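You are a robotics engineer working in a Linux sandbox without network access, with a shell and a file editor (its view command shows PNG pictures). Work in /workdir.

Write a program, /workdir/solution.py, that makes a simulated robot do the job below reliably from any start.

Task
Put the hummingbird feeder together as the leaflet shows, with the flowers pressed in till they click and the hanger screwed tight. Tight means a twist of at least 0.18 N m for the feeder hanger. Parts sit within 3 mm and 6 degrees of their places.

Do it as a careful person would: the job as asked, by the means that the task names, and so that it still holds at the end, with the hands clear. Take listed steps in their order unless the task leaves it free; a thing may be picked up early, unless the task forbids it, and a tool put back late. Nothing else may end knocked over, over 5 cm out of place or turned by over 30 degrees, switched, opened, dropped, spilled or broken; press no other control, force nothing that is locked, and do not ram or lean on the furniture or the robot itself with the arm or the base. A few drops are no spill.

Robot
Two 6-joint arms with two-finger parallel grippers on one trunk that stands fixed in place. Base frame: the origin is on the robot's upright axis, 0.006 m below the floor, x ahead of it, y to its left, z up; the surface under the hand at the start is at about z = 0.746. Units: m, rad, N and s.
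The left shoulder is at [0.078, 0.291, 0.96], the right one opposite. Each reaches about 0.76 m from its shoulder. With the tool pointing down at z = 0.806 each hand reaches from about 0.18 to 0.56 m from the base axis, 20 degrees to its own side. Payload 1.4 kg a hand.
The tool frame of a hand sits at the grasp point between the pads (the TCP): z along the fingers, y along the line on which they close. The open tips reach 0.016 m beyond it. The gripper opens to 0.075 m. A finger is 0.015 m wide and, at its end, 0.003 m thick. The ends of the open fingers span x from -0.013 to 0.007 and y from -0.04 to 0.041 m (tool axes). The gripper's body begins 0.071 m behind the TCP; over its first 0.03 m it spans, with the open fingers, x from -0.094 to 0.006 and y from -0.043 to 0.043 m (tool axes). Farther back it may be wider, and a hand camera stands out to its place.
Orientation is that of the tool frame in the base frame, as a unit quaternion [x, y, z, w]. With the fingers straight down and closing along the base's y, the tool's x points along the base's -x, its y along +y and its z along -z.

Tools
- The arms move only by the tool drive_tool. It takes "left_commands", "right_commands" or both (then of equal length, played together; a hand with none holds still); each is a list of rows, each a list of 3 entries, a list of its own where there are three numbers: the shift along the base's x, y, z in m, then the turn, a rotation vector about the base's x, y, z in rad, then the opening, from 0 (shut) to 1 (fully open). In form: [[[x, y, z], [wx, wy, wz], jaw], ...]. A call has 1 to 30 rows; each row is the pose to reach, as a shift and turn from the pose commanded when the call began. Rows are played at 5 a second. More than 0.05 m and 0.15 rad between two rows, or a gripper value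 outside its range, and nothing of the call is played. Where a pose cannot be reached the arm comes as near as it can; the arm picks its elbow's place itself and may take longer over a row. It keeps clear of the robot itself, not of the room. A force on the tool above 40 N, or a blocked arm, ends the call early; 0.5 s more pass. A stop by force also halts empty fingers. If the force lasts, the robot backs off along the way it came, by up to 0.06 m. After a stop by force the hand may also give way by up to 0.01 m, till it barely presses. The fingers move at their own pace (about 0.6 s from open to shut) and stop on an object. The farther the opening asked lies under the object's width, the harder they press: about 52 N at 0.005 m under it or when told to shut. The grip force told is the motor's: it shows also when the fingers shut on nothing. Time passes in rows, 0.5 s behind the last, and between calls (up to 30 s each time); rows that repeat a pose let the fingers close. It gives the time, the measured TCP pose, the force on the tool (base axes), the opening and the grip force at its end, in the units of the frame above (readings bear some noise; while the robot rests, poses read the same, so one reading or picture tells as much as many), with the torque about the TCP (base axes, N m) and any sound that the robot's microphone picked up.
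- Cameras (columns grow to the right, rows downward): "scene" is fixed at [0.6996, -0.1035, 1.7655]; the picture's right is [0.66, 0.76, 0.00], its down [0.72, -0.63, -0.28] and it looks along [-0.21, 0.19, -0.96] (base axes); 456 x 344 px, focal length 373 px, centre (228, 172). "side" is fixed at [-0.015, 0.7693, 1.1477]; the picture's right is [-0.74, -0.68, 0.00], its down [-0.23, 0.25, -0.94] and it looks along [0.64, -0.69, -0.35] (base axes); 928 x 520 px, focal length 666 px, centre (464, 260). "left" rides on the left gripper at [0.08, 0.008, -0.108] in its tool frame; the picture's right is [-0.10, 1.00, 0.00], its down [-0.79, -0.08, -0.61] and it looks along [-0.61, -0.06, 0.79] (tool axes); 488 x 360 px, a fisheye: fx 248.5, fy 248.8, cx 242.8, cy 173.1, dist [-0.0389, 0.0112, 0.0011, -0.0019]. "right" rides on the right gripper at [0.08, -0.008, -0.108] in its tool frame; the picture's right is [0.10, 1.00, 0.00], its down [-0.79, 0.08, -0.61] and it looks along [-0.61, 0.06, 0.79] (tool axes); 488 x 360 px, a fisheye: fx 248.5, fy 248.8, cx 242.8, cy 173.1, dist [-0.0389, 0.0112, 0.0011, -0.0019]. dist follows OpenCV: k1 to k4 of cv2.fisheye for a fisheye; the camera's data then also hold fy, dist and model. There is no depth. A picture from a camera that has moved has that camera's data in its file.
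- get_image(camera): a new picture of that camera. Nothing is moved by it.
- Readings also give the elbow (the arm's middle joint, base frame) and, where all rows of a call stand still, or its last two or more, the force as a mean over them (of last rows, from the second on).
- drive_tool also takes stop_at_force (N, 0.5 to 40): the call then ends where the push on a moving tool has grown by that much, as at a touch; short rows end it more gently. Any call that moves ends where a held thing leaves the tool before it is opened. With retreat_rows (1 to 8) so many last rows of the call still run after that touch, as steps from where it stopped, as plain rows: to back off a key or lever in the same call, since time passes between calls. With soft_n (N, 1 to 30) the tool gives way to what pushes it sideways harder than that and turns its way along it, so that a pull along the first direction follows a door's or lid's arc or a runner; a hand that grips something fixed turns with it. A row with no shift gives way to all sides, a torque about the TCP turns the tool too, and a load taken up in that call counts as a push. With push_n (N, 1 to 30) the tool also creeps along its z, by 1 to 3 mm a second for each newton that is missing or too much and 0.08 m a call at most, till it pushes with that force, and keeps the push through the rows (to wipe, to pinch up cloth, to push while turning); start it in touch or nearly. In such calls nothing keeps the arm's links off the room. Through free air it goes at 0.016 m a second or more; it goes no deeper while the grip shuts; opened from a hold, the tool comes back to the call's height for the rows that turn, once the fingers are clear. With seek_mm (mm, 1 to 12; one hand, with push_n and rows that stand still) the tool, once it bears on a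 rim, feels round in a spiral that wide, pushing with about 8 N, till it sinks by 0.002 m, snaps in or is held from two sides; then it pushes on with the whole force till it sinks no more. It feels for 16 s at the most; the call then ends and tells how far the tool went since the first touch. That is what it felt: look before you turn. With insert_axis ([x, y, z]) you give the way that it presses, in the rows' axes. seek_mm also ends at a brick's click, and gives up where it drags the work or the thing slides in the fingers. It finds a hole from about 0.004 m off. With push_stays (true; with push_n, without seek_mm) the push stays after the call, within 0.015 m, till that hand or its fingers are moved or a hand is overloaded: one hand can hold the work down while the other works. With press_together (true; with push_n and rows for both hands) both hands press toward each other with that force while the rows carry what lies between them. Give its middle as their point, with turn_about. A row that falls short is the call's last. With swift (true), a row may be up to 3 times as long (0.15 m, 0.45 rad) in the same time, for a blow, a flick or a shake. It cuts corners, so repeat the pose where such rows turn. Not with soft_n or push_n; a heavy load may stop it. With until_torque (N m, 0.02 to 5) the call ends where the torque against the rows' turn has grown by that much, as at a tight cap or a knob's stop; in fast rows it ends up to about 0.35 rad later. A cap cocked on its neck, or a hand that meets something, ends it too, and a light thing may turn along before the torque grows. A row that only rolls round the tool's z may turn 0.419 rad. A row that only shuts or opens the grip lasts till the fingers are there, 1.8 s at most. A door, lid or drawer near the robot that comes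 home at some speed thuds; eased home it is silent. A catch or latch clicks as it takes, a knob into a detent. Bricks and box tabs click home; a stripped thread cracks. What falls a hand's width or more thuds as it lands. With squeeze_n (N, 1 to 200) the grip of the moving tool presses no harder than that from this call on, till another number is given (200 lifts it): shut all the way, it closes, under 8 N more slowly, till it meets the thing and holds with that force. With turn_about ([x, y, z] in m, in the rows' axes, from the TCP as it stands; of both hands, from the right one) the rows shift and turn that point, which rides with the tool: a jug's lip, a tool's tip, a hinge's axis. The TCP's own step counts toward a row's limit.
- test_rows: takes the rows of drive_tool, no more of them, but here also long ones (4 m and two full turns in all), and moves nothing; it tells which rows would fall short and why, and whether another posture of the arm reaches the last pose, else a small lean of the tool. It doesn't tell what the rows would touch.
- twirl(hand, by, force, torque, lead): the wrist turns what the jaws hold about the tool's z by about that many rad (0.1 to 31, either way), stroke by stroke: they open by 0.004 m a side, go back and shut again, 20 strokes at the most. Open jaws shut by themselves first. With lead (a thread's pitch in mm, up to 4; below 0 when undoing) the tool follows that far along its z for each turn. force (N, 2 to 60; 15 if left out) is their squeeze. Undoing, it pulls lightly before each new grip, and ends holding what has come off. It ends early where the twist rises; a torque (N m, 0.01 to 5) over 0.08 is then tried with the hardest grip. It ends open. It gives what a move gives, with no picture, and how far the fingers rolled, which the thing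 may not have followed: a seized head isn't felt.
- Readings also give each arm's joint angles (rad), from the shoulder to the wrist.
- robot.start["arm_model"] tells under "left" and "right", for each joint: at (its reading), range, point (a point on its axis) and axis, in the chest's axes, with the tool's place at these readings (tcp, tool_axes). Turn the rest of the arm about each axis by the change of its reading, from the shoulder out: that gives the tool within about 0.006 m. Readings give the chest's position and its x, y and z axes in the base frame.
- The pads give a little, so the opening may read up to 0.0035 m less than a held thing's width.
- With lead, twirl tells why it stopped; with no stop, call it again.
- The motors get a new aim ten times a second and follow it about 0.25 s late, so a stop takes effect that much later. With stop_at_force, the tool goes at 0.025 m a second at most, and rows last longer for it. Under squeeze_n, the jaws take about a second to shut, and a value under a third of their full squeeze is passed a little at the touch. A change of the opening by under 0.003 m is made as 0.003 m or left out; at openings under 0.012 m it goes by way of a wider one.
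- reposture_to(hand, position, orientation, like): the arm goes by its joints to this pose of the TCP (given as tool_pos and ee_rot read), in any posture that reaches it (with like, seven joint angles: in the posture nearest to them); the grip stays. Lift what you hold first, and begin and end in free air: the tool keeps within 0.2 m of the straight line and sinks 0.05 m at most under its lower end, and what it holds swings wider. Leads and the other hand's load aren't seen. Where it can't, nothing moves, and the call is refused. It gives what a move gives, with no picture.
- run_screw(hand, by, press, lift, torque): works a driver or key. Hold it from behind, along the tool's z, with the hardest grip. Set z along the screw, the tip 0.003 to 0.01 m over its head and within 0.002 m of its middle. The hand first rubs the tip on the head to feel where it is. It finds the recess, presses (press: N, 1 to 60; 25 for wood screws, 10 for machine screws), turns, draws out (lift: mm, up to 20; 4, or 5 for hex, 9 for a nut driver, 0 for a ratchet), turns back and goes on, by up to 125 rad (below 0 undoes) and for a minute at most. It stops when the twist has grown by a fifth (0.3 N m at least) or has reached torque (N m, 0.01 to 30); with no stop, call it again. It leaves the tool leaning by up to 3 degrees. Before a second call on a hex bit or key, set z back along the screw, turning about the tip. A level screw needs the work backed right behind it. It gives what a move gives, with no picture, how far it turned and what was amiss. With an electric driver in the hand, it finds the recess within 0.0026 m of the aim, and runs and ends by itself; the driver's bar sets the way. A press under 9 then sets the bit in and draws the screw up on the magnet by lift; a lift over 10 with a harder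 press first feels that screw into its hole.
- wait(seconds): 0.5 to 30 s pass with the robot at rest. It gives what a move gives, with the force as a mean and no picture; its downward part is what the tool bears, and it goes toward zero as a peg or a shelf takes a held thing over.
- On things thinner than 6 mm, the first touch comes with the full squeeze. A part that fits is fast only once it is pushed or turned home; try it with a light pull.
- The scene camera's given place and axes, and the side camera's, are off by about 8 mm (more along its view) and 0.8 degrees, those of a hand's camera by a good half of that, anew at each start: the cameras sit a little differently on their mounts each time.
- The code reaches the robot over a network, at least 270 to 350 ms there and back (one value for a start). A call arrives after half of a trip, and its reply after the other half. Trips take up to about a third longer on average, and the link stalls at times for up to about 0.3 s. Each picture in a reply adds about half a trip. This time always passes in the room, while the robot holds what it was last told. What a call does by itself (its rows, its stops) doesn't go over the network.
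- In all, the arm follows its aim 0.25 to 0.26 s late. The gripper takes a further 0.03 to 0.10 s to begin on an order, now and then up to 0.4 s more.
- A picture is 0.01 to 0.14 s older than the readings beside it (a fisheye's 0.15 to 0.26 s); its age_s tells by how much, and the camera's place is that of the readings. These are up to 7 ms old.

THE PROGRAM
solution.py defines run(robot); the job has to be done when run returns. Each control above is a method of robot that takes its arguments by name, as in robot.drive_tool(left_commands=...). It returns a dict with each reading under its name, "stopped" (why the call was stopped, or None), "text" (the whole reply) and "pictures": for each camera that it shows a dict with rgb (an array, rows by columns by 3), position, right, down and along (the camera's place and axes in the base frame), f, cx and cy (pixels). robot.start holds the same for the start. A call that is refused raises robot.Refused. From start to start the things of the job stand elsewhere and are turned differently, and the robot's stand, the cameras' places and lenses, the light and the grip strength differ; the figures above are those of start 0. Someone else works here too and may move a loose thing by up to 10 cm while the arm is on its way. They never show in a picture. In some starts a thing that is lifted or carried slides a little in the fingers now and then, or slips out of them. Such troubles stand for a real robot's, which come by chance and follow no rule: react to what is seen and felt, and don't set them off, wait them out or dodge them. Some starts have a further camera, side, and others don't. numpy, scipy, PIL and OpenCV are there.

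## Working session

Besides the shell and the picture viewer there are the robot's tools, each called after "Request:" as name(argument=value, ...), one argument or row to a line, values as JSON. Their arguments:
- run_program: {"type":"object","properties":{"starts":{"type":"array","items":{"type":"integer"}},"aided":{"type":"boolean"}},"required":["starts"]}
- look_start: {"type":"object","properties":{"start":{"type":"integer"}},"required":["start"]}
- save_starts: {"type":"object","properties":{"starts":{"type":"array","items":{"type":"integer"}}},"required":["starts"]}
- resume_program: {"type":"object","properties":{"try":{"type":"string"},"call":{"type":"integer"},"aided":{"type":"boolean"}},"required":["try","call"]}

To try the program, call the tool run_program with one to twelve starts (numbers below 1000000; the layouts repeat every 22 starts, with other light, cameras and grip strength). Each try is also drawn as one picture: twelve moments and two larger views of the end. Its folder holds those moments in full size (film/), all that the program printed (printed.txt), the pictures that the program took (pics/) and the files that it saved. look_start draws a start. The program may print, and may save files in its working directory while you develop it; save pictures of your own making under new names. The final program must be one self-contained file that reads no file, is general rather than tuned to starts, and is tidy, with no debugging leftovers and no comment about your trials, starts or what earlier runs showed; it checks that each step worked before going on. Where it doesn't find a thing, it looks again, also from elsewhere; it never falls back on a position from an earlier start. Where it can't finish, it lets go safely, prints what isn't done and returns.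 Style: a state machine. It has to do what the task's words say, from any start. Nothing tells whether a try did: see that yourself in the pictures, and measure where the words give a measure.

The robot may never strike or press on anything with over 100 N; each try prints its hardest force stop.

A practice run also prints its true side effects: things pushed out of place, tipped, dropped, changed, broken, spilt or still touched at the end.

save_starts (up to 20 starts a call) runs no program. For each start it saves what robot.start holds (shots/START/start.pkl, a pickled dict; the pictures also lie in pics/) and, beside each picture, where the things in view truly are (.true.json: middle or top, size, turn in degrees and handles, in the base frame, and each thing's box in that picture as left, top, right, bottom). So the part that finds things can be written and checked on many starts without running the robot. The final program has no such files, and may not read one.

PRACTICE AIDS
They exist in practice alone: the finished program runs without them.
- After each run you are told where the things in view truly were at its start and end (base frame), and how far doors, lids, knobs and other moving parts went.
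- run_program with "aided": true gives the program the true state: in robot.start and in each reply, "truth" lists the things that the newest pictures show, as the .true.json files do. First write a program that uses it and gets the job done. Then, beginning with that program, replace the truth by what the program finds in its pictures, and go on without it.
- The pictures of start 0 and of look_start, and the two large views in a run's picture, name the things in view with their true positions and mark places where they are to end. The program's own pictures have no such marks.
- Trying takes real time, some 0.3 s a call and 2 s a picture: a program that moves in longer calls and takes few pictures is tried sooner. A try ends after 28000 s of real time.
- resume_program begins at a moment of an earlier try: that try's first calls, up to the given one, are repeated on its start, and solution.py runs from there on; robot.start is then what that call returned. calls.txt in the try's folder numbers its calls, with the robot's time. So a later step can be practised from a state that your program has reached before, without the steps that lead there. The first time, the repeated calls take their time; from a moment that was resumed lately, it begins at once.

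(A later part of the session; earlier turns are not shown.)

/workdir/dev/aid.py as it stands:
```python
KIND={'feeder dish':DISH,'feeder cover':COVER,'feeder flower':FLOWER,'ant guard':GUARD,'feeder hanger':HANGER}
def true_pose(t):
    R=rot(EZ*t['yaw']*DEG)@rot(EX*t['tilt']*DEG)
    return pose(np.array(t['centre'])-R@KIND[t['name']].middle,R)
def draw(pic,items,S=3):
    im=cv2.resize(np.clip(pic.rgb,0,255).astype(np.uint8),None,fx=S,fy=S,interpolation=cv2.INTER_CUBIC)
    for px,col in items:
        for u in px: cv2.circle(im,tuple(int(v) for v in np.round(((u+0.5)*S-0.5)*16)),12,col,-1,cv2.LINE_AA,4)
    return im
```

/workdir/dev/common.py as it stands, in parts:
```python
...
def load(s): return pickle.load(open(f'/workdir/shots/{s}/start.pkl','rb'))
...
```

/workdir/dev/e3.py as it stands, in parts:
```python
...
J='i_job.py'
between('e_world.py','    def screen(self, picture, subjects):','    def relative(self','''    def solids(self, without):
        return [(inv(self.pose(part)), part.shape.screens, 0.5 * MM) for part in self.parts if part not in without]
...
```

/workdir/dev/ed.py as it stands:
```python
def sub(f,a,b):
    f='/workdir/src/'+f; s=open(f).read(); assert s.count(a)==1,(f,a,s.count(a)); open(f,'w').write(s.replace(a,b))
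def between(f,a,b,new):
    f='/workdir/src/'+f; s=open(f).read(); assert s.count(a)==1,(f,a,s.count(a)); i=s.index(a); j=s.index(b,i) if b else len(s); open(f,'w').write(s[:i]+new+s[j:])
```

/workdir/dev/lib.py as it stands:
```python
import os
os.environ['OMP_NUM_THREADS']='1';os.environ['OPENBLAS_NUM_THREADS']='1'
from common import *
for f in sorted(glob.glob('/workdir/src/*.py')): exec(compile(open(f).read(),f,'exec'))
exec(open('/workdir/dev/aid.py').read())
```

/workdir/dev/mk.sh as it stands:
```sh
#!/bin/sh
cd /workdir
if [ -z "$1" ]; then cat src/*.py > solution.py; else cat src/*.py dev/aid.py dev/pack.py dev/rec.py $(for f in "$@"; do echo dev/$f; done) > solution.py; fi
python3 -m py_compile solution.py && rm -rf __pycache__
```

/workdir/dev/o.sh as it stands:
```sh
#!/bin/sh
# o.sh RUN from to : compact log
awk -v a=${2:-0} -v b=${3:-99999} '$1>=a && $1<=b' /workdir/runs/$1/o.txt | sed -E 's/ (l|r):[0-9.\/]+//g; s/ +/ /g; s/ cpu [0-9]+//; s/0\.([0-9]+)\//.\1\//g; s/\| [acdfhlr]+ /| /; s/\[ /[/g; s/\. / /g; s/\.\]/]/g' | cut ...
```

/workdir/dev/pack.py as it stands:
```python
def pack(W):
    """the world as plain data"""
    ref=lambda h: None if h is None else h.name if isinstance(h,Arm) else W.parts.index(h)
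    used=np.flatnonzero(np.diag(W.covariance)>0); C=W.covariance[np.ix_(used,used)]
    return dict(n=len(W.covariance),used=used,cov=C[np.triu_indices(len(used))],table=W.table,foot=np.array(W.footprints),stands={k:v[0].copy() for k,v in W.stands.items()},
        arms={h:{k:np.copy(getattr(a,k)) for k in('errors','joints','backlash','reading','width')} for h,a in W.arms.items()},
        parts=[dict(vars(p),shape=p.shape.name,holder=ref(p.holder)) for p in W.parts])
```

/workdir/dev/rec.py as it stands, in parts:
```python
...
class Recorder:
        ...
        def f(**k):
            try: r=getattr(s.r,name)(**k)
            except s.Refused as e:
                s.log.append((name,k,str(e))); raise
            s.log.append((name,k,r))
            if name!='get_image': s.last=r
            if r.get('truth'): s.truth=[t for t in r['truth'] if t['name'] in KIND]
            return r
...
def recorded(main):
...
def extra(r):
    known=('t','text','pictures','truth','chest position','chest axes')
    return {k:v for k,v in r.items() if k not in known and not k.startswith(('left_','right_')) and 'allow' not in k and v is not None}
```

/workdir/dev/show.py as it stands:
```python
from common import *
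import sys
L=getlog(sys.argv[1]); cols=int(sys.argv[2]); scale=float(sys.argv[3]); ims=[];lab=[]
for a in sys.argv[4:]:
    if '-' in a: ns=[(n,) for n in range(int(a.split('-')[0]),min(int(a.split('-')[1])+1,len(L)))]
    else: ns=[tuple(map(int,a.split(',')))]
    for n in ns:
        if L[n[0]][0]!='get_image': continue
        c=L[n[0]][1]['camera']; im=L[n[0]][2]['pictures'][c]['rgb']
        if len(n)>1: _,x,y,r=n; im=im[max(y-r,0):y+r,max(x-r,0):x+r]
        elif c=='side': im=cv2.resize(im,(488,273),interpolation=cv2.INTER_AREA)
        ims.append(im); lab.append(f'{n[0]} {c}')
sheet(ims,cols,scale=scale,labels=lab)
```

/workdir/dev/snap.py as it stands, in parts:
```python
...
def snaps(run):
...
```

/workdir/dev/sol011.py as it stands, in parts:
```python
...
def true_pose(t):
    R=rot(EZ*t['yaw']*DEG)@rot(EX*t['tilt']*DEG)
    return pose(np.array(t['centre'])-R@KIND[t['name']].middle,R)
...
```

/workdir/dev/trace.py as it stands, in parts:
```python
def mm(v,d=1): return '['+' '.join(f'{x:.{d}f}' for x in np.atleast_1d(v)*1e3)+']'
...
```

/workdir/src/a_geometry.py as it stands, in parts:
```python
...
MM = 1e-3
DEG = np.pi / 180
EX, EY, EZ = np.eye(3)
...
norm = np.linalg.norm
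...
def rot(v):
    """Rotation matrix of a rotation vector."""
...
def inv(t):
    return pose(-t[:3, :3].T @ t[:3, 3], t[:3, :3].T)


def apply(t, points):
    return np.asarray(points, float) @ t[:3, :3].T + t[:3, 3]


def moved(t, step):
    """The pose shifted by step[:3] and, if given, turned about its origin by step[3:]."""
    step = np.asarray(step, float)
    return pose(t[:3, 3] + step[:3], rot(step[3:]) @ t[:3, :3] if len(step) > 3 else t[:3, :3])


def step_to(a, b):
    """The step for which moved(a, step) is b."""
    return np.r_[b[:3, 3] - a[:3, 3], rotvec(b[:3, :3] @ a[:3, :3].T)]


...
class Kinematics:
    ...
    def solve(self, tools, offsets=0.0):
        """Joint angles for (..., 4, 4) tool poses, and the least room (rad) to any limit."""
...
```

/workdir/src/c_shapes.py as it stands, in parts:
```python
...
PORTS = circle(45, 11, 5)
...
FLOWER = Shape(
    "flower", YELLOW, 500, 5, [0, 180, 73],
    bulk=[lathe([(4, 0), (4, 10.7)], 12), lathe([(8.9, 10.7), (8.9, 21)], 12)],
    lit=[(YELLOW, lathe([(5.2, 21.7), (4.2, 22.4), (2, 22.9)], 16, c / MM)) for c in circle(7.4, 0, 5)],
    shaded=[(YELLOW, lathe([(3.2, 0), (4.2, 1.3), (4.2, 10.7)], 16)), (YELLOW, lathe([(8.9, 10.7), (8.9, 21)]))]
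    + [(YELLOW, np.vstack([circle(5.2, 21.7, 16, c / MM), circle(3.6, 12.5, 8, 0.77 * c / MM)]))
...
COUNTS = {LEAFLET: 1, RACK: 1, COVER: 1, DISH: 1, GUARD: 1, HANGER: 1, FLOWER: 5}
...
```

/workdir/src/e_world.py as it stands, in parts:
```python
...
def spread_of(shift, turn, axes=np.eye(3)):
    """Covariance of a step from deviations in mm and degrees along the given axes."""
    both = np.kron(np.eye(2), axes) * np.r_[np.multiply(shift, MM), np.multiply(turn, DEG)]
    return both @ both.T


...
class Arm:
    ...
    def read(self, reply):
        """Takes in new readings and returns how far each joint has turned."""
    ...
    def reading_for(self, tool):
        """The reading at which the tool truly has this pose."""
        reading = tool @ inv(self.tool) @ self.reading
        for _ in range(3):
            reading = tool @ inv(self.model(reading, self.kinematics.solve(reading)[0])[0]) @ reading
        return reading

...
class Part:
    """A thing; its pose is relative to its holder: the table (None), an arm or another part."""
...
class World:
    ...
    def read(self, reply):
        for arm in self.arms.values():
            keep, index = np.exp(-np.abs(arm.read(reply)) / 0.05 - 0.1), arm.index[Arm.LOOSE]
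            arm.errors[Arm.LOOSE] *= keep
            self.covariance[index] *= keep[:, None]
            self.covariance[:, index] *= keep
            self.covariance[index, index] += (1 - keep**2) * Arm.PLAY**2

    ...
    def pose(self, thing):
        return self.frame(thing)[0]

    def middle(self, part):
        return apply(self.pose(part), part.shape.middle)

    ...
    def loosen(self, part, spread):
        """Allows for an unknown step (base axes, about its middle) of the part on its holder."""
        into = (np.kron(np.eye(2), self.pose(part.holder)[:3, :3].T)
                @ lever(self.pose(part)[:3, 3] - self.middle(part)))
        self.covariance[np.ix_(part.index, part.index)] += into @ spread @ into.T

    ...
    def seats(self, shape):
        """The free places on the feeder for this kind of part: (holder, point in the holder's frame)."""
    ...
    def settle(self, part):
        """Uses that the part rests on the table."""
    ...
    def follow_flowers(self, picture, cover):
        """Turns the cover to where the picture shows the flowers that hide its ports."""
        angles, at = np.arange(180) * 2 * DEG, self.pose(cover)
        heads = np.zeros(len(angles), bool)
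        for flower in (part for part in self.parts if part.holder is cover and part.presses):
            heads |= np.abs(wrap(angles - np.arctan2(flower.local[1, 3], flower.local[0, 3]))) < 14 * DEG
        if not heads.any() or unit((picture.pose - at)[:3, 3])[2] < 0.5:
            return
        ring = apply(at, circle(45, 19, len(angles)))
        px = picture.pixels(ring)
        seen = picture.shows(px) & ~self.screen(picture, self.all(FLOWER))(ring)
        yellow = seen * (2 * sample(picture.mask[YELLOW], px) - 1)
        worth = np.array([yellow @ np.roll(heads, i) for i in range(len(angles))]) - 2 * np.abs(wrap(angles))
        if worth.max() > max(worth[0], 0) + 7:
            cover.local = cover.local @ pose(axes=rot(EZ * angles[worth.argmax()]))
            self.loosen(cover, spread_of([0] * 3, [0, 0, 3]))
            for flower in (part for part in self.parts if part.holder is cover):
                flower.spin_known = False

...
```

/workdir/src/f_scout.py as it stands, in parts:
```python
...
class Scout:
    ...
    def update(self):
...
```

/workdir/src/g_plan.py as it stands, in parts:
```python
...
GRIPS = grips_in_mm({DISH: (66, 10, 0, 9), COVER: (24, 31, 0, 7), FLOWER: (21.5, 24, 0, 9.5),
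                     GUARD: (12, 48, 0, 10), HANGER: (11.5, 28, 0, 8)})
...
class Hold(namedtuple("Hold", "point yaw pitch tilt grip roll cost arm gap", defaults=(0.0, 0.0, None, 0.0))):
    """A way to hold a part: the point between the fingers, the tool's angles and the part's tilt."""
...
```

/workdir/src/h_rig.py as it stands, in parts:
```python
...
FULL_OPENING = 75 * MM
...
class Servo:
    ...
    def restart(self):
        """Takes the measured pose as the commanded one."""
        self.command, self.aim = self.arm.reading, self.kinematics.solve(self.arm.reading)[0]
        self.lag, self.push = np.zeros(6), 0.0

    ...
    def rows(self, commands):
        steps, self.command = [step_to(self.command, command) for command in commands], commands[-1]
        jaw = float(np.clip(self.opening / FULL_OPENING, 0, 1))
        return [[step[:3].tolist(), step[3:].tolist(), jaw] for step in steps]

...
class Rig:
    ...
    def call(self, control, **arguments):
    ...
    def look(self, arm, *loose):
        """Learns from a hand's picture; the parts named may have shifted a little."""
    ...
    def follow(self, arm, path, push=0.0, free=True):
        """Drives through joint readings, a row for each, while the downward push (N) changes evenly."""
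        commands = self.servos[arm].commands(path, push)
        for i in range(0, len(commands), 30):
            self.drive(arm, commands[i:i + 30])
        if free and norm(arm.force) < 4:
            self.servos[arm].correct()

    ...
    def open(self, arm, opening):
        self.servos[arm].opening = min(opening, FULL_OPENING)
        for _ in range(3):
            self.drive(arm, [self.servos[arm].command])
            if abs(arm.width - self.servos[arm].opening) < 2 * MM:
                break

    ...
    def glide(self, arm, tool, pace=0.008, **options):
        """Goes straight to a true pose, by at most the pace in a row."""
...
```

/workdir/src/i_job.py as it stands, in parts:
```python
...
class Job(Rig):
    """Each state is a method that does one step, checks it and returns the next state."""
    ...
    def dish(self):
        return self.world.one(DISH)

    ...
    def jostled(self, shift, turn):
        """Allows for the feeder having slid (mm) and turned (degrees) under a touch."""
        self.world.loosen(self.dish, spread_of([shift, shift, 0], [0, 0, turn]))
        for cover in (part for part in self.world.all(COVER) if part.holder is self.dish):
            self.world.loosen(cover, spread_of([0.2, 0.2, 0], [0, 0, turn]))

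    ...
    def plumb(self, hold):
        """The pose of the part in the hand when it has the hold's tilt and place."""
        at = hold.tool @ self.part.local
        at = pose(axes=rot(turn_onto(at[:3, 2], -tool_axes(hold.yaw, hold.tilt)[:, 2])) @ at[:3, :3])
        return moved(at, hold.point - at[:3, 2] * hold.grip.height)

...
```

```bash
cd /workdir/dev; ./o.sh 013_start17 90 96 | grep -v "== "; ./o.sh 013_start17 170 232 | grep -v "== " | cut -c1-120; echo;  ./o.sh 013_start0 186 249 | grep -v "== " | cut -c1-120; cat ins.py
```

```text
90 look d77 C85 r81 a96 f90 h74 | [300 -39 783] t0 e[2 -3 -3] T0
91 scout scene l81 r80 d93 a81 | miss [300 -38 783] t0 e[2 -2 -3] T0
93 scout left l76 d81 r71 c84 F86 f88 a92 f71 | miss [302 196 756] t0 e[3 -3 -3] T0
93 pick flower l [302 196 766] y-45 p20 t0 r0 g20 c0.2
95 look l78 d75 r86 c89 F0! f90 a94 f73 | [302 196 756] t0 e[-38 -90 0] T72
95 !! SETBACK grasp the flower is not between the fingers
96 push 0 dev [2.4 -0.5 1.1] F [0 0 1] M 0.05
173 look d70 r83 F89 f87 h64 | [401 167 757] t0 e[3 -4 -2] T0
175 shut [22.0] 51.8
177 look l72 d73 r80 c84 F80 f87 h69 | [400 168 786] t1 e[3 -3 -1] T1
177 goal l [335 -68 790] y-60 p20 t0 r0 g20 c0.1 INSERT
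179 adopt? flower 0.63 [427 -213 753] 73
179 scout left d82 c85 r78 f97 F79 a93 f87 | miss [333 -70 815] t0 e[2 -4 -2] T2
181 look d79 c87 r80 f97 F76 f88 a92 | [334 -69 796] t0 e[2 -3 -3] T1
184 look d80 c88 r81 f96 F82 f87 a94 h76 | [334 -67 793] t0 e[3 -3 -2] T1
188 push 0 dev [0.3 -1.3 4.7] F [-0 1 4] M 0.01
189 look d82 c88 r79 f94 F79 f90 a94 h67 | [335 -69 789] t1 e[2 -4 -2] T1
193 push 0 dev [0.8 -1.0 4.6] F [-1 0 3] M -0.03
194 look d83 c89 r80 f96 F79 f89 a93 h70 | [336 -69 790] t0 e[2 -4 -2] T2
199 push 0 dev [1.1 -0.2 5.2] F [-1 1 4] M 0.01
200 look d83 c91 r79 f96 F84 f88 a92 h75 | [336 -67 790] t0 e[2 -4 -2] T2
205 push 0 dev [0.3 -0.9 6.0] F [-1 0 6] M -0.03
206 look d84 c90 r81 f97 F79 f89 a93 | [334 -70 790] t0 e[2 -4 -3] T2
210 push 0 dev [0.3 -0.1 5.7] F [-1 1 3] M -0.03
211 look d85 c89 r79 f94 F77 f90 a94 h79 | [334 -65 790] t1 e[2 -4 -3] T1
214 push 0 dev [0.7 -1.4 5.2] F [-0 0 3] M -0.01
215 look d80 c94 r81 f94 F83 f88 a95 h69 | [337 -67 790] t0 e[3 -5 -2] T2
220 push 0 dev [1.5 -1.7 5.0] F [-0 1 2] M 0.0
221 look d81 c91 r80 f96 F81 f88 a95 h77 | [335 -69 790] t0 e[3 -4 -2] T2
224 push 0 dev [1.3 -1.4 5.4] F [-1 1 3] M 0.02
225 look d85 c90 r80 f97 F80 f89 a97 h71 | [337 -70 790] t1 e[3 -5 -2] T1
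230 push 0 dev [0.6 -2.2 5.8] F [0 0 6] M 0.02
231 look d83 c90 r79 f93 F78 f90 a95 h87 | [333 -65 790] t0 e[2 -4 -3] T1
232 !! SETBACK insert the flower does not go in

187 look l64 F90 | [562 -7 758] t0 e[-12 -2 0] T0
189 shut [22.4] 52.0
191 look l72 a85 F82 | [560 -6 785] t0 e[-11 -2 0] T1
191 goal r [282 -195 791] y60 p25 t-0 r0 g20 c0.4 INSERT
193 scout right d71 c86 r72 F60 f82 f77 a82 f78 | miss [283 -194 819] t0 e[-13 -3 1] T1
195 look d67 c81 r63 F78 f67 f68 a81 | [282 -195 797] t0 e[-13 -4 1] T1
198 look d68 c79 r61 F77 f76 f70 a76 | [280 -196 796] t0 e[-13 -3 1] T1
201 push 0 dev [2.2 1.2 6.6] F [-2 -2 11] M 0.0
202 look d68 c78 r70 F79 f82 f70 a74 | [284 -193 793] t1 e[-13 -3 1] T1
205 push 0 dev [-0.1 0.1 6.2] F [-3 -2 12] M -0.03
206 look d70 c66 r70 F76 f68 a80 | [280 -198 793] t0 e[-13 -3 1] T2
211 push 0 dev [1.0 1.5 6.8] F [-3 -3 13] M 0.03
212 look d76 c81 l85 r76 F79 f89 f79 a76 h76 | [242 -152 793] t1 e[-12 -3 1] T1
217 push 0 dev [1.6 0.3 6.5] F [-2 -2 9] M 0.02
218 look d69 c57 r64 F73 f76 a77 | [289 -197 793] t1 e[-13 -3 1] T1
223 push 0 dev [-0.2 0.5 6.5] F [-4 -3 13] M 0.04
224 look d76 c81 l88 r79 F77 f89 f79 a86 h75 | [241 -154 793] t1 e[-12 -4 1] T1
229 push 0 dev [2.1 0.2 6.5] F [-2 -2 9] M -0.02
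230 look d70 c61 r66 F76 f75 a78 | [288 -197 793] t0 e[-12 -3 1] T2
235 push 0 dev [0.7 0.9 6.6] F [-2 -3 12] M -0.01
236 look d74 c83 l87 r78 F79 f84 f80 a80 h77 | [244 -152 793] t0 e[-12 -3 1] T1
241 push 0 dev [1.6 1.2 6.5] F [-3 -1 9] M -0.01
242 look d69 c78 r71 F82 f74 f76 a80 | [290 -195 793] t0 e[-13 -3 1] T1
247 push 0 dev [1.0 0.4 6.3] F [-3 -3 14] M 0.03
248 look d70 c68 r73 F81 f70 a74 | [283 -200 793] t1 e[-12 -2 1] T1
249 !! SETBACK insert the flower does not go in
"""true stem offset from the nearest port at each contact"""
from lib import *
import sys,re
for run in sys.argv[1:]:
    L=getlog(run); lines=open(rundir(run)+'/o.txt').read().split('\n'); st=''
    for l in lines:
        if ' == ' in l: st=l
        if 'INSERT flower' in st and 'push 1.5' in l:
            n=int(l.split()[0]); out=[]
            for k in (n-1,n):
                T=[t for t in L[k][2].get('truth',[]) if t['name'] in KIND]
                c=[t for t in T if t['name']=='feeder cover']; F=[t for t in T if t['name']=='feeder flower']
                if not c or not F: out.append('-'); continue
                h=[a for a in L[n][1] if 'commands' in a][0].split('_')[0]; tp=np.array(L[n][2][h+'_tool_pos'])
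                f=min(F,key=lambda t:norm(t['centre']-tp)); P=apply(true_pose(c[0]),PORTS); d=np.array(f['centre'])-EZ*FLOWER.middle[2]-P; d=d[norm(d,axis=1).argmin()]
                out.append(str((d*1e3).round(1))+f" T{f['tilt']}")
            print(run,n,out,l.split('dev')[1].split('F')[0])
```

```bash
cd /workdir/dev; sed -i "s/'push 1.5' in l/'push 0' in l/" ins.py; python3 ins.py 013_start17 013_start0 013_start2 | cut -c5-; python3 show.py 013_start17 2 1.4 189 184 >/dev/null; cp a.png b.png; python3 show.py 013_start0 2 1.4 202 212 > /dev/null; python3 -c "
import cv2,numpy as np
cv2.imwrite('a.png',np.vstack([cv2.imread('b.png'),cv2.imread('a.png')]))"
```

```text
start17 143 ['[-1.1  1.3  4. ] T2', '[ 0.9 -0.7 -2. ] T1']  [1.1 -1.1 4.6] 
start17 147 ['[-3.1  1.3  5. ] T3', '[-1.1 -0.7 -1. ] T2']  [1.2 -1.4 5.2] 
start17 151 ['[-0.4  2.5  4. ] T4', '[ 0.6 -0.5 -5. ] T3']  [1.2 -1.0 1.6] 
start17 188 ['[-2.   0.3  3. ] T2', '[ 0.  -1.7 -2. ] T1']  [0.3 -1.3 4.7] 
start17 193 ['[0.5 0.9 5. ] T2', '[ 1.5 -1.1 -1. ] T2']  [0.8 -1.0 4.6] 
start17 199 ['[0.5 0.9 4. ] T2', '[ 1.   0.3 -1. ] T2']  [1.1 -0.2 5.2] 
start17 205 ['[-2.  -2.7  3. ] T2', '[-1.  -2.7  0. ] T2']  [0.3 -0.9 6.0] 
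start17 210 ['[-2.   2.3  3. ] T1', '[-1.   2.3  0. ] T1']  [0.3 -0.1 5.7] 
start17 214 ['[0.  2.3 4. ] T2', '[ 1.   1.3 -1. ] T2']  [0.7 -1.4 5.2] 
start17 220 ['[-3.   2.3  4. ] T2', '[-1.  -1.7 -1. ] T2']  [1.5 -1.7 5.0] 
start17 224 ['[ 0.  -1.7  5. ] T2', '[ 1.  -1.7 -1. ] T1']  [1.3 -1.4 5.4] 
start17 230 ['[-3.   4.3  6. ] T2', '[-2.   2.3  0. ] T1']  [0.6 -2.2 5.8] 
start17 263 ['[-1.   0.3  3. ] T1', '[ 1.  -0.7 -2. ] T1']  [1.2 -1.2 4.4] 
start17 269 ['[ 0.  -0.7  5. ] T2', '[ 1.  -1.7 -2. ] T2']  [1.4 -1.0 4.7] 
start17 275 ['[-1.   1.3  3. ] T3', '[ 0.  -0.7 -6. ] T2']  [0.8 -0.9 0.3] 
start17 419 ['[ -8.1 140.3  28. ] T1', '[ -8.1 140.3  18. ] T1']  [-0.4 -0.1 -0.0] 
start0 93 ['[-0.4 -0.3  4. ] T2', '[-0.4 -0.3 -6. ] T2']  [0.2 -0.1 -0.0] 
start0 126 ['[1.3 1.1 4. ] T0', '[ 0.3  1.1 -2. ] T0']  [0.4 0.1 4.2] 
start0 131 ['[ 0.9 -0.6  5. ] T1', '[-0.1 -0.6 -6. ] T0']  [-0.1 -0.3 0.1] 
start0 163 ['[0.4 1.9 5. ] T2', '[ 0.4 -0.1 -4. ] T2']  [0.4 -1.2 1.0] 
start0 201 ['[0.  1.4 3. ] T1', '[3.  3.4 0. ] T1']  [2.2 1.2 6.6] 
start0 205 ['[-1.  -1.6  4. ] T1', '[-1.  -2.6  0. ] T2']  [-0.1 0.1 6.2] 
start0 211 ['[-1.6  5.   4. ] T1', '[-3.6  6.   0. ] T1']  [1.0 1.5 6.8] 
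start0 217 ['[ 4.  -2.6  2. ] T2', '[ 7.  -1.6  0. ] T1']  [1.6 0.3 6.5] 
start0 223 ['[-3.6  5.   4. ] T1', '[-4.6  4.   0. ] T1']  [-0.2 0.5 6.5] 
start0 229 ['[ 1.  -2.6  2. ] T2', '[ 4.  -1.6  0. ] T2']  [2.1 0.2 6.5] 
start0 235 ['[-2.6  5.   4. ] T1', '[-2.6  6.   0. ] T1']  [0.7 0.9 6.6] 
start0 241 ['[ 4.  -1.6  3. ] T2', '[7.  0.4 0. ] T1']  [1.6 1.2 6.5] 
start0 247 ['[-1.  -5.6  4. ] T1', '[-1.  -6.6  0. ] T1']  [1.0 0.4 6.3] 
start0 280 ['[0.  0.4 5. ] T0', '[ 0.   0.4 -1. ] T0']  [0.4 0.8 4.0] 
start0 285 ['[-2.  -0.6  4. ] T1', '[-1.   0.4 -5. ] T1']  [0.5 -0.2 0.6] 
start0 366 ['[1.4 1.  5. ] T1', '[ 1.4  1.  -1. ] T1']  [0.2 0.4 4.3] 
start0 372 ['[0.4 1.  4. ] T1', '[-0.6  1.  -7. ] T1']  [0.1 -0.3 -0.8] 
start2 123 ['[0.3 0.1 4. ] T2', '[ 0.3  0.1 -6. ] T2']  [0.2 -0.9 -0.4] 
start2 155 ['[ 0.  -0.5  4. ] T2', '[ 0.   0.5 -5. ] T1']  [0.6 -0.4 1.0] 
```

View /workdir/dev/a.png

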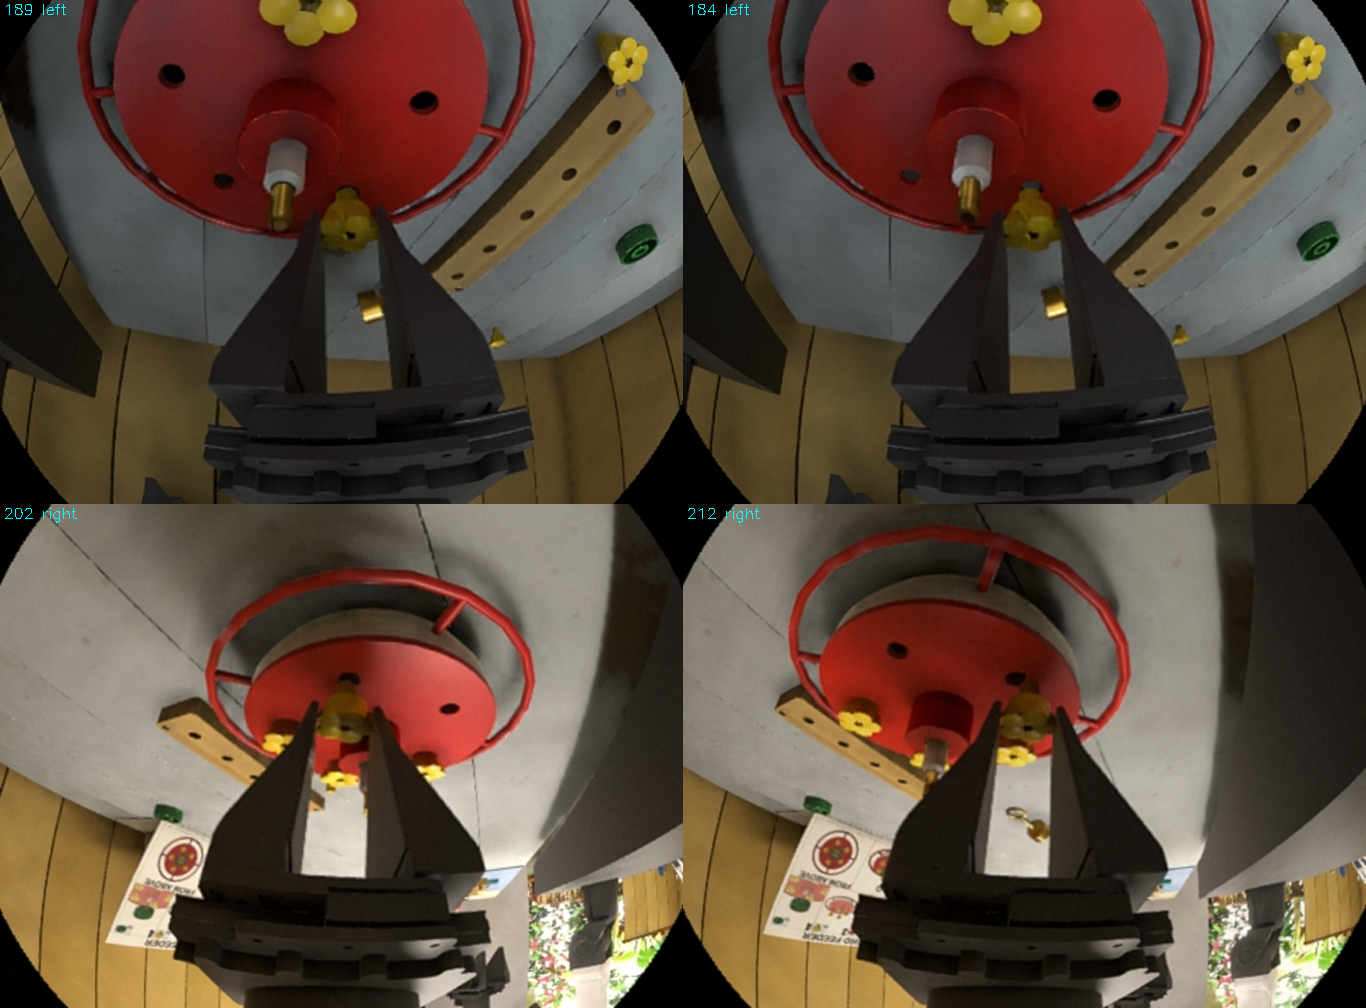

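```bash
cd /workdir/dev
cat > res.py <<'E'
def restored(robot,run,n):
    """a live Job with the world of that run's picture n"""
    D='/workdir/runs/'+run; S=pickle.load(open(D+'/snaps.pkl','rb')); L=pickle.load(open(D+'/log.pkl','rb')); s=S[n]
    robot.start=L[0][2]; robot.log[0]=L[0]; J=Job(robot); W=J.world; k=len(s['used'])
    for h,a in W.arms.items():
        cmd=a.reading.copy()
        for name,kw,p in L[1:n]:
            if name=='drive_tool':
                robot.last=p; a.read(p)
                if h+'_commands' in kw:
                    row=kw[h+'_commands'][-1]; cmd=a.reading.copy() if p['stopped'] else moved(cmd,np.r_[row[0],row[1]]); J.servos[a].opening=row[2]*FULL_OPENING; J.arm=a
        J.servos[a].restart(); J.servos[a].command=cmd
    C=np.zeros((k,k)); C[np.triu_indices(k)]=s['cov']; C=C+np.triu(C,1).T; W.covariance=np.zeros((s['n'],)*2); W.covariance[np.ix_(s['used'],s['used'])]=C
    W.table=s['table']; W.footprints=list(s.get('foot',[]))
    for k,v in s['stands'].items(): W.stands[k][0][:]=v
    for h,a in s['arms'].items():
        for k,v in a.items(): setattr(W.arms[h],k,v.copy() if v.ndim else float(v))
    W.parts=[Part(None,None,None) for _ in s['parts']]
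    for p,d in zip(W.parts,s['parts']):
        vars(p).update(d); p.shape={q.name:q for q in COUNTS}[d['shape']]; h=d['holder']; p.holder=None if h is None else W.arms[h] if isinstance(h,str) else W.parts[h]
        p.index=next(q for q in W.slots if q[0]==p.index[0])
        if isinstance(p.holder,Arm): J.part=p
    return J
E
cat > x_seek.py <<'E'
def run(robot):
    J=restored(robot,'013_start17',184); W=J.world; arm=J.arm; part=J.part; rng=np.random.default_rng(1)
    J.look(arm,part,J.dish)
    hold=Hold(np.array([.335,-.068,.79]),-60*DEG,20*DEG,0,GRIPS[FLOWER])
    seat=min(W.seats(FLOWER),key=lambda s:norm(apply(W.pose(s[0]),s[1])-hold.point))
    def tool(h,shift=0.0): return pose(apply(W.pose(seat[0]),seat[1])+EZ*h*MM+shift,J.plumb(hold)[:3,:3])@inv(part.local)
    R=rot(EZ*hold.yaw)
    def st():
        T=REC.truth; c=[t for t in T if t['name']=='feeder cover'][0]; f=min((t for t in T if t['name']=='feeder flower'),key=lambda t:norm(t['centre']-arm.tool[:3,3]))
        d=np.array(f['centre'])-EZ*FLOWER.middle[2]-apply(true_pose(c),PORTS); d=d[norm(d,axis=1).argmin()]
        return f"{mm(step_to(tool(10.7),arm.tool)[:3]@R)} z{d[2]*1e3:.0f} T{f['tilt']} F{arm.force[2]:.0f}"
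    def sunk(): return step_to(tool(5),arm.tool)[2]/MM<2.5
    for i in range(14):
        a=rng.uniform(0,6.28); off=rng.choice([1,1.5,2,3])*MM*np.array([np.cos(a),np.sin(a),0])
        J.settle(arm,tool(15.5,off),1*MM,3); s=[st()]
        J.glide(arm,tool(5,off),.003,free=False); s.append(st())
        for b,amp in ((0,2.5),(90,2.5),(45,3.5),(135,3.5)):
            if sunk(): break
            d=rot(EZ*(hold.yaw+b*DEG))[:,0]
            path=[arm.kinematics.solve(arm.reading_for(tool(5,off-d*amp*MM*np.sin(t))))[0] for t in np.linspace(0,2*np.pi,13)[1:]]
            J.follow(arm,path,free=False); s.append(st())
        J.look(arm,part,J.dish)
        print(i,'IN' if sunk() else 'no',' > '.join(s),[t['centre'][:2] for t in REC.truth if 'dish' in t['name']][0],file=open('x.txt','a'))
        J.glide(arm,moved(arm.tool,EZ*step_to(arm.tool,tool(19))[2])); J.jostled(1.5,1.5); W.loosen(part,spread_of([.5]*3,[1,3,1],arm.tool[:3,:3])); J.look(arm,part,J.dish)
run=recorded(run)
E
python3 - <<'E'
from ed import *
sub('e_world.py',"if part.holder is cover and part.presses):","if part.holder is cover):")
sub('e_world.py',"if worth.max() > max(worth[0], 0) + 7:","if worth[0] < -3 and worth.max() > 7:")
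E
./mk.sh trace.py res.py x_seek.py; sed -n '183,185p' ../runs/013_start17/calls.txt
```

```text
183 340.2 s drive_tool
184 340.6 s get_image
185 342.3 s drive_tool
```

Request:
resume_program(
  try="013_start17",
  call=184,
  aided=true,
)

```text
start 17: the program ran to its end; ended at 818 s after 171 calls; force stops 0; side effects: hf flower1 is still touched; picture: runs/014_start17/film.png
truly, at the start (base frame, m): feeder dish middle [0.563, 0.185, 0.788], turned -30.0 degrees; feeder cover middle [0.419, 0.446, 0.763], turned -113.0 degrees; ant guard middle [0.622, -0.024, 0.755], turned -77.0 degrees; feeder flower middle [0.407, 0.056, 0.759], turned 144.0 degrees; feeder flower middle [0.398, 0.171, 0.759], turned 140.0 degrees; feeder flower middle [0.376, 0.268, 0.759], turned -106.0 degrees; feeder flower middle [0.299, 0.199, 0.759], turned -27.0 degrees; feeder flower middle [0.638, -0.243, 0.759], turned 25.0 degrees; feeder hanger middle [0.445, -0.184, 0.756], turned 126.0 degrees
truly, at the end (base frame, m): feeder dish middle [0.298, -0.035, 0.788], turned -75.0 degrees; feeder cover middle [0.298, -0.035, 0.786], turned 177.0 degrees; ant guard middle [0.622, -0.024, 0.755], turned -77.0 degrees; feeder flower middle [0.407, 0.056, 0.759], turned 144.0 degrees; feeder flower middle [0.332, -0.06, 0.795], turned 99.0 degrees; feeder flower middle [0.286, 0.008, 0.782], turned -150.0 degrees; feeder flower middle [0.346, 0.368, 0.756], turned 3.0 degrees; feeder flower middle [0.638, -0.243, 0.759], turned 25.0 degrees; feeder hanger middle [0.445, -0.184, 0.756], turned 126.0 degrees
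```

```bash
cd /workdir/dev; cat ../runs/014_start17/x.txt
```

```text
0 no [91.1 -78.6 56.6] z2 T2 F-1 > [91.1 -78.6 56.6] z2 T2 F0 > [90.9 -76.9 57.2] z2 T2 F0 > [90.3 -74.3 57.7] z2 T2 F0 > [90.2 -73.2 57.7] z2 T2 F-1 > [89.7 -73.9 58.4] z2 T2 F0 [0.298, -0.035]
1 no [89.9 -73.7 63.3] z2 T2 F0 > [89.9 -73.7 63.3] z2 T2 F-0 > [89.9 -73.7 63.3] z2 T2 F1 > [90.0 -70.3 63.0] z2 T2 F-0 > [89.7 -69.2 62.9] z2 T2 F-0 > [89.7 -70.8 62.8] z2 T2 F-0 [0.298, -0.035]
2 no [89.1 -74.8 69.1] z2 T2 F-0 > [89.5 -70.6 63.9] z2 T2 F0 > [89.2 -70.9 64.0] z2 T2 F0 > [89.2 -70.7 63.9] z2 T2 F-0 > [89.3 -71.1 63.6] z2 T2 F-1 > [89.2 -72.1 63.7] z2 T2 F-0 [0.298, -0.035]
3 no [88.7 -77.8 69.0] z2 T2 F-1 > [88.7 -77.8 69.0] z2 T2 F-0 > [88.1 -75.0 71.3] z2 T2 F-0 > [87.4 -74.0 72.3] z2 T2 F-0 > [87.8 -75.0 71.3] z2 T2 F-1 > [87.1 -74.6 71.5] z2 T2 F0 [0.298, -0.035]
4 no [89.0 -74.7 80.0] z2 T1 F-1 > [88.0 -71.9 72.0] z2 T1 F1 > [87.5 -70.7 71.5] z2 T1 F-1 > [87.6 -70.7 71.1] z2 T1 F-0 > [88.6 -71.7 70.2] z2 T1 F-1 > [88.5 -71.4 71.2] z2 T1 F-0 [0.298, -0.035]
5 no [86.5 -74.6 80.2] z2 T1 F0 > [86.8 -71.9 73.0] z2 T2 F0 > [86.5 -72.9 72.4] z2 T1 F-1 > [86.4 -72.1 71.8] z2 T1 F0 > [86.7 -72.3 71.2] z2 T1 F-0 > [87.7 -72.0 71.1] z2 T1 F0 [0.298, -0.035]
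6 no [88.9 -69.9 80.9] z2 T1 F1 > [88.0 -68.3 72.1] z2 T1 F0 > [88.0 -68.4 71.8] z2 T1 F1 > [87.6 -67.6 71.8] z2 T1 F-1 > [87.7 -67.5 71.5] z2 T1 F-0 > [87.9 -68.0 72.2] z2 T1 F-1 [0.298, -0.035]
7 no [87.0 -76.1 80.6] z2 T1 F0 > [86.9 -73.2 72.2] z2 T1 F-0 > [86.9 -73.2 71.7] z2 T1 F-1 > [86.3 -73.1 72.0] z2 T1 F-0 > [86.4 -72.7 72.0] z2 T1 F-1 > [87.1 -72.7 72.8] z2 T1 F0 [0.298, -0.035]
8 no [85.3 -73.1 80.2] z2 T1 F-1 > [86.0 -69.7 72.8] z2 T1 F1 > [85.9 -70.2 72.4] z2 T1 F0 > [85.8 -69.5 72.2] z2 T1 F0 > [86.2 -70.8 71.3] z2 T1 F0 > [86.7 -71.7 71.1] z2 T1 F-1 [0.298, -0.035]
9 no [84.3 -72.6 80.9] z2 T1 F0 > [85.0 -70.0 76.7] z2 T1 F1 > [85.0 -70.0 76.7] z2 T1 F1 > [85.1 -69.7 74.0] z2 T1 F0 > [85.8 -71.1 72.9] z2 T1 F-0 > [85.8 -72.3 73.5] z2 T1 F0 [0.298, -0.035]
10 no [84.5 -76.0 81.6] z2 T1 F0 > [85.7 -72.7 74.7] z2 T1 F0 > [85.6 -72.9 74.4] z2 T1 F0 > [85.9 -73.1 73.9] z2 T1 F-0 > [86.6 -73.4 73.5] z2 T1 F0 > [86.8 -75.0 73.1] z2 T1 F-0 [0.298, -0.035]
11 no [86.0 -74.0 82.6] z2 T1 F-0 > [86.2 -71.1 74.8] z2 T1 F-0 > [86.5 -72.0 74.1] z2 T1 F0 > [86.9 -71.3 74.6] z2 T1 F-0 > [88.1 -71.5 74.0] z2 T1 F-0 > [88.2 -73.3 73.6] z2 T1 F0 [0.298, -0.035]
12 no [85.9 -72.0 82.6] z2 T1 F0 > [86.8 -70.1 73.4] z2 T1 F1 > [86.6 -70.6 73.0] z2 T1 F-1 > [86.8 -69.8 74.2] z2 T1 F-0 > [86.7 -70.0 73.9] z2 T1 F-0 > [85.9 -70.9 73.0] z2 T1 F0 [0.298, -0.035]
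13 no [88.6 -74.7 82.1] z2 T1 F-1 > [88.5 -73.7 73.6] z2 T1 F1 > [88.3 -73.6 73.4] z2 T1 F0 > [87.6 -73.0 73.6] z2 T1 F0 > [87.5 -72.0 73.5] z2 T1 F-0 > [88.5 -72.1 74.1] z2 T1 F0 [0.298, -0.035]
```

```bash
cd /workdir/dev; sed -i 's/; J.arm=a$//; s/if isinstance(p.holder,Arm): J.part=p/if isinstance(p.holder,Arm): J.part=p; J.arm=p.holder/' res.py; ./mk.sh trace.py res.py x_seek.py
```

```text
(no output)
```

Request:
resume_program(
  try="013_start17",
  call=184,
  aided=true,
)

```text
start 17: the program ran to its end; ended at 557 s after 116 calls; force stops 0; side effects: hf flower1 is still touched; picture: runs/015_start17/film.png
truly, at the start (base frame, m): feeder dish middle [0.563, 0.185, 0.788], turned -30.0 degrees; feeder cover middle [0.419, 0.446, 0.763], turned -113.0 degrees; ant guard middle [0.622, -0.024, 0.755], turned -77.0 degrees; feeder flower middle [0.407, 0.056, 0.759], turned 144.0 degrees; feeder flower middle [0.398, 0.171, 0.759], turned 140.0 degrees; feeder flower middle [0.376, 0.268, 0.759], turned -106.0 degrees; feeder flower middle [0.299, 0.199, 0.759], turned -27.0 degrees; feeder flower middle [0.638, -0.243, 0.759], turned 25.0 degrees; feeder hanger middle [0.445, -0.184, 0.756], turned 126.0 degrees
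truly, at the end (base frame, m): feeder dish middle [0.293, -0.031, 0.788], turned -76.0 degrees; feeder cover middle [0.292, -0.031, 0.786], turned 171.0 degrees; ant guard middle [0.622, -0.024, 0.755], turned -77.0 degrees; feeder flower middle [0.407, 0.056, 0.759], turned 144.0 degrees; feeder flower middle [0.323, -0.062, 0.8], turned 97.0 degrees; feeder flower middle [0.285, 0.013, 0.782], turned -155.0 degrees; feeder flower middle [0.346, 0.368, 0.756], turned 3.0 degrees; feeder flower middle [0.638, -0.243, 0.759], turned 25.0 degrees; feeder hanger middle [0.445, -0.184, 0.756], turned 126.0 degrees
```

```bash
cd /workdir/dev; cat ../runs/015_start17/x.txt
```

```text
0 IN [-2.0 -0.9 4.1] z3 T1 F-0 > [0.3 -0.7 -5.1] z-6 T1 F0 [0.298, -0.035]
1 no [-0.7 2.4 4.9] z4 T2 F0 > [1.8 3.4 -0.0] z0 T1 F5 > [2.3 3.3 0.5] z0 T2 F2 > [2.0 3.3 0.3] z0 T2 F4 > [3.1 3.2 0.3] z0 T1 F4 > [2.8 3.3 -0.2] z0 T1 F2 [0.297, -0.035]
2 IN [0.3 1.5 4.9] z4 T1 F-0 > [2.3 1.2 -0.6] z-1 T1 F4 > [3.3 0.4 -0.4] z-1 T1 F1 > [3.1 0.4 -0.6] z-1 T1 F3 > [1.5 0.0 -5.6] z-7 T2 F-1 [0.297, -0.035]
3 IN [-0.9 -1.3 4.8] z5 T2 F1 > [-0.3 -0.3 -5.0] z-5 T2 F1 [0.297, -0.035]
4 no [3.1 0.8 5.7] z5 T1 F0 > [3.2 0.1 -0.3] z0 T1 F4 > [4.1 0.2 -0.0] z0 T1 F2 > [4.1 0.4 -0.2] z0 T1 F2 > [4.4 0.6 -0.1] z0 T1 F4 > [4.3 0.2 -0.5] z0 T1 F2 [0.297, -0.035]
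5 no [-1.6 -1.6 4.7] z4 T2 F-0 > [2.1 -2.5 -0.3] z0 T1 F5 > [3.0 -2.7 0.3] z0 T1 F3 > [3.9 -2.6 -0.0] z0 T1 F2 > [3.5 -2.3 -0.4] z0 T1 F0 > [4.0 -2.3 -0.4] z0 T1 F2 [0.297, -0.035]
6 no [0.8 3.0 3.4] z3 T2 F-0 > [3.4 3.3 -0.3] z0 T1 F3 > [5.0 3.2 0.5] z0 T1 F3 > [4.9 2.4 -0.2] z0 T1 F2 > [5.5 2.4 0.0] z0 T1 F2 > [5.4 2.0 -0.5] z0 T1 F1 [0.297, -0.035]
7 no [0.3 -3.6 5.9] z6 T2 F0 > [0.6 -2.6 -0.3] z0 T2 F4 > [1.5 -2.2 0.4] z0 T2 F2 > [2.5 -1.5 -0.2] z0 T1 F5 > [2.7 -2.4 0.2] z0 T1 F2 > [2.7 -2.9 -0.2] z0 T1 F3 [0.297, -0.036]
8 IN [-2.1 -0.9 4.4] z4 T3 F-0 > [0.4 -0.3 -4.5] z-5 T2 F1 [0.297, -0.036]
9 IN [-2.3 0.9 5.0] z5 T2 F0 > [-1.5 1.0 -0.8] z0 T2 F0 > [-0.7 1.1 -4.7] z-5 T2 F-0 [0.297, -0.035]
10 IN [-2.0 -1.8 4.7] z4 T2 F-0 > [-0.8 -3.3 -0.9] z0 T2 F3 > [0.3 -3.1 -0.1] z0 T2 F2 > [0.5 -2.6 -0.3] z0 T1 F3 > [1.4 -2.5 -1.5] z-2 T2 F1 > [-0.9 -2.4 -5.1] z-5 T2 F-0 [0.295, -0.034]
11 IN [-0.8 -0.6 6.5] z6 T2 F-0 > [0.5 -0.3 -5.3] z-5 T2 F1 [0.294, -0.033]
12 IN [-0.9 1.2 5.1] z5 T2 F1 > [0.2 1.2 -5.4] z-5 T2 F1 [0.294, -0.032]
13 IN [2.0 -0.4 5.1] z5 T2 F-1 > [1.7 -0.4 -4.0] z-4 T2 F1 [0.293, -0.032]
```

```bash
cd /workdir/dev; python3 - <<'E'
s=open('x_seek.py').read(); i=s.index("    for i in range(14):")
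open('x_head.txt','w').write(s[:i])
open('x_seek.py','w').write(s[:i]+'''    def dish(): 
        c=[t for t in REC.truth if 'cover' in t['name']][0]; return mm(np.array(c['centre'])[:2],0)+str(c['yaw'])
    def out(*a): print(*a,file=open('x.txt','a'))
    def up(): J.glide(arm,moved(arm.tool,EZ*step_to(arm.tool,tool(19))[2])); J.jostled(3,3); W.loosen(part,spread_of([.5]*3,[1,3,1],arm.tool[:3,:3])); J.look(arm,part,J.dish)
    for b,h in ((0,8),(180,8),(90,8),(0,5),(180,5),(270,5)):
        d=rot(EZ*(hold.yaw+b*DEG))[:,0]*MM
        J.settle(arm,tool(15.5,3.5*d),1*MM,3); J.glide(arm,tool(h,3.5*d),.003,free=False); out('---',b,h,st(),dish())
        for k in np.arange(2,-6,-1.5):
            J.follow(arm,[arm.kinematics.solve(arm.reading_for(tool(h,k*d)))[0]]*2,free=False); out(k,st(),mm(arm.force@R/1e3,0),dish())
        up()
    for i in range(6):
        a=rng.uniform(0,6.28); off=2.5*MM*np.array([np.cos(a),np.sin(a),0])
        J.settle(arm,tool(15.5,off),1*MM,3); J.glide(arm,tool(9,off),.003,free=False); s=st(); t=REC.last['t']
        r=J.call('drive_tool',left_commands=J.servos[arm].rows([J.servos[arm].command]*3),push_n=4,seek_mm=4,insert_axis=[0,0,-1])
        out('seek',s,'>',st(),dish(),f"{r['t']-t:.0f}s",extra(r)); J.servos[arm].restart()
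        if r.get('heard'): break
        up()
run=recorded(run)
''')
E
./mk.sh trace.py res.py x_seek.py
```

```text
(no output)
```

Request:
resume_program(
  try="013_start17",
  call=184,
  aided=true,
)

```text
start 17: the program ran to its end; ended at 566 s after 109 calls; force stops 0; side effects: hf flower1 is still touched; picture: runs/016_start17/film.png
truly, at the start (base frame, m): feeder dish middle [0.563, 0.185, 0.788], turned -30.0 degrees; feeder cover middle [0.419, 0.446, 0.763], turned -113.0 degrees; ant guard middle [0.622, -0.024, 0.755], turned -77.0 degrees; feeder flower middle [0.407, 0.056, 0.759], turned 144.0 degrees; feeder flower middle [0.398, 0.171, 0.759], turned 140.0 degrees; feeder flower middle [0.376, 0.268, 0.759], turned -106.0 degrees; feeder flower middle [0.299, 0.199, 0.759], turned -27.0 degrees; feeder flower middle [0.638, -0.243, 0.759], turned 25.0 degrees; feeder hanger middle [0.445, -0.184, 0.756], turned 126.0 degrees
truly, at the end (base frame, m): feeder dish middle [0.284, -0.02, 0.788], turned -73.0 degrees; feeder cover middle [0.284, -0.02, 0.786], turned 179.0 degrees; ant guard middle [0.622, -0.024, 0.755], turned -77.0 degrees; feeder flower middle [0.407, 0.056, 0.759], turned 144.0 degrees; feeder flower middle [0.311, -0.037, 0.795], turned 96.0 degrees; feeder flower middle [0.271, 0.023, 0.782], turned -148.0 degrees; feeder flower middle [0.346, 0.368, 0.756], turned 3.0 degrees; feeder flower middle [0.638, -0.243, 0.759], turned 25.0 degrees; feeder hanger middle [0.445, -0.184, 0.756], turned 126.0 degrees
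```

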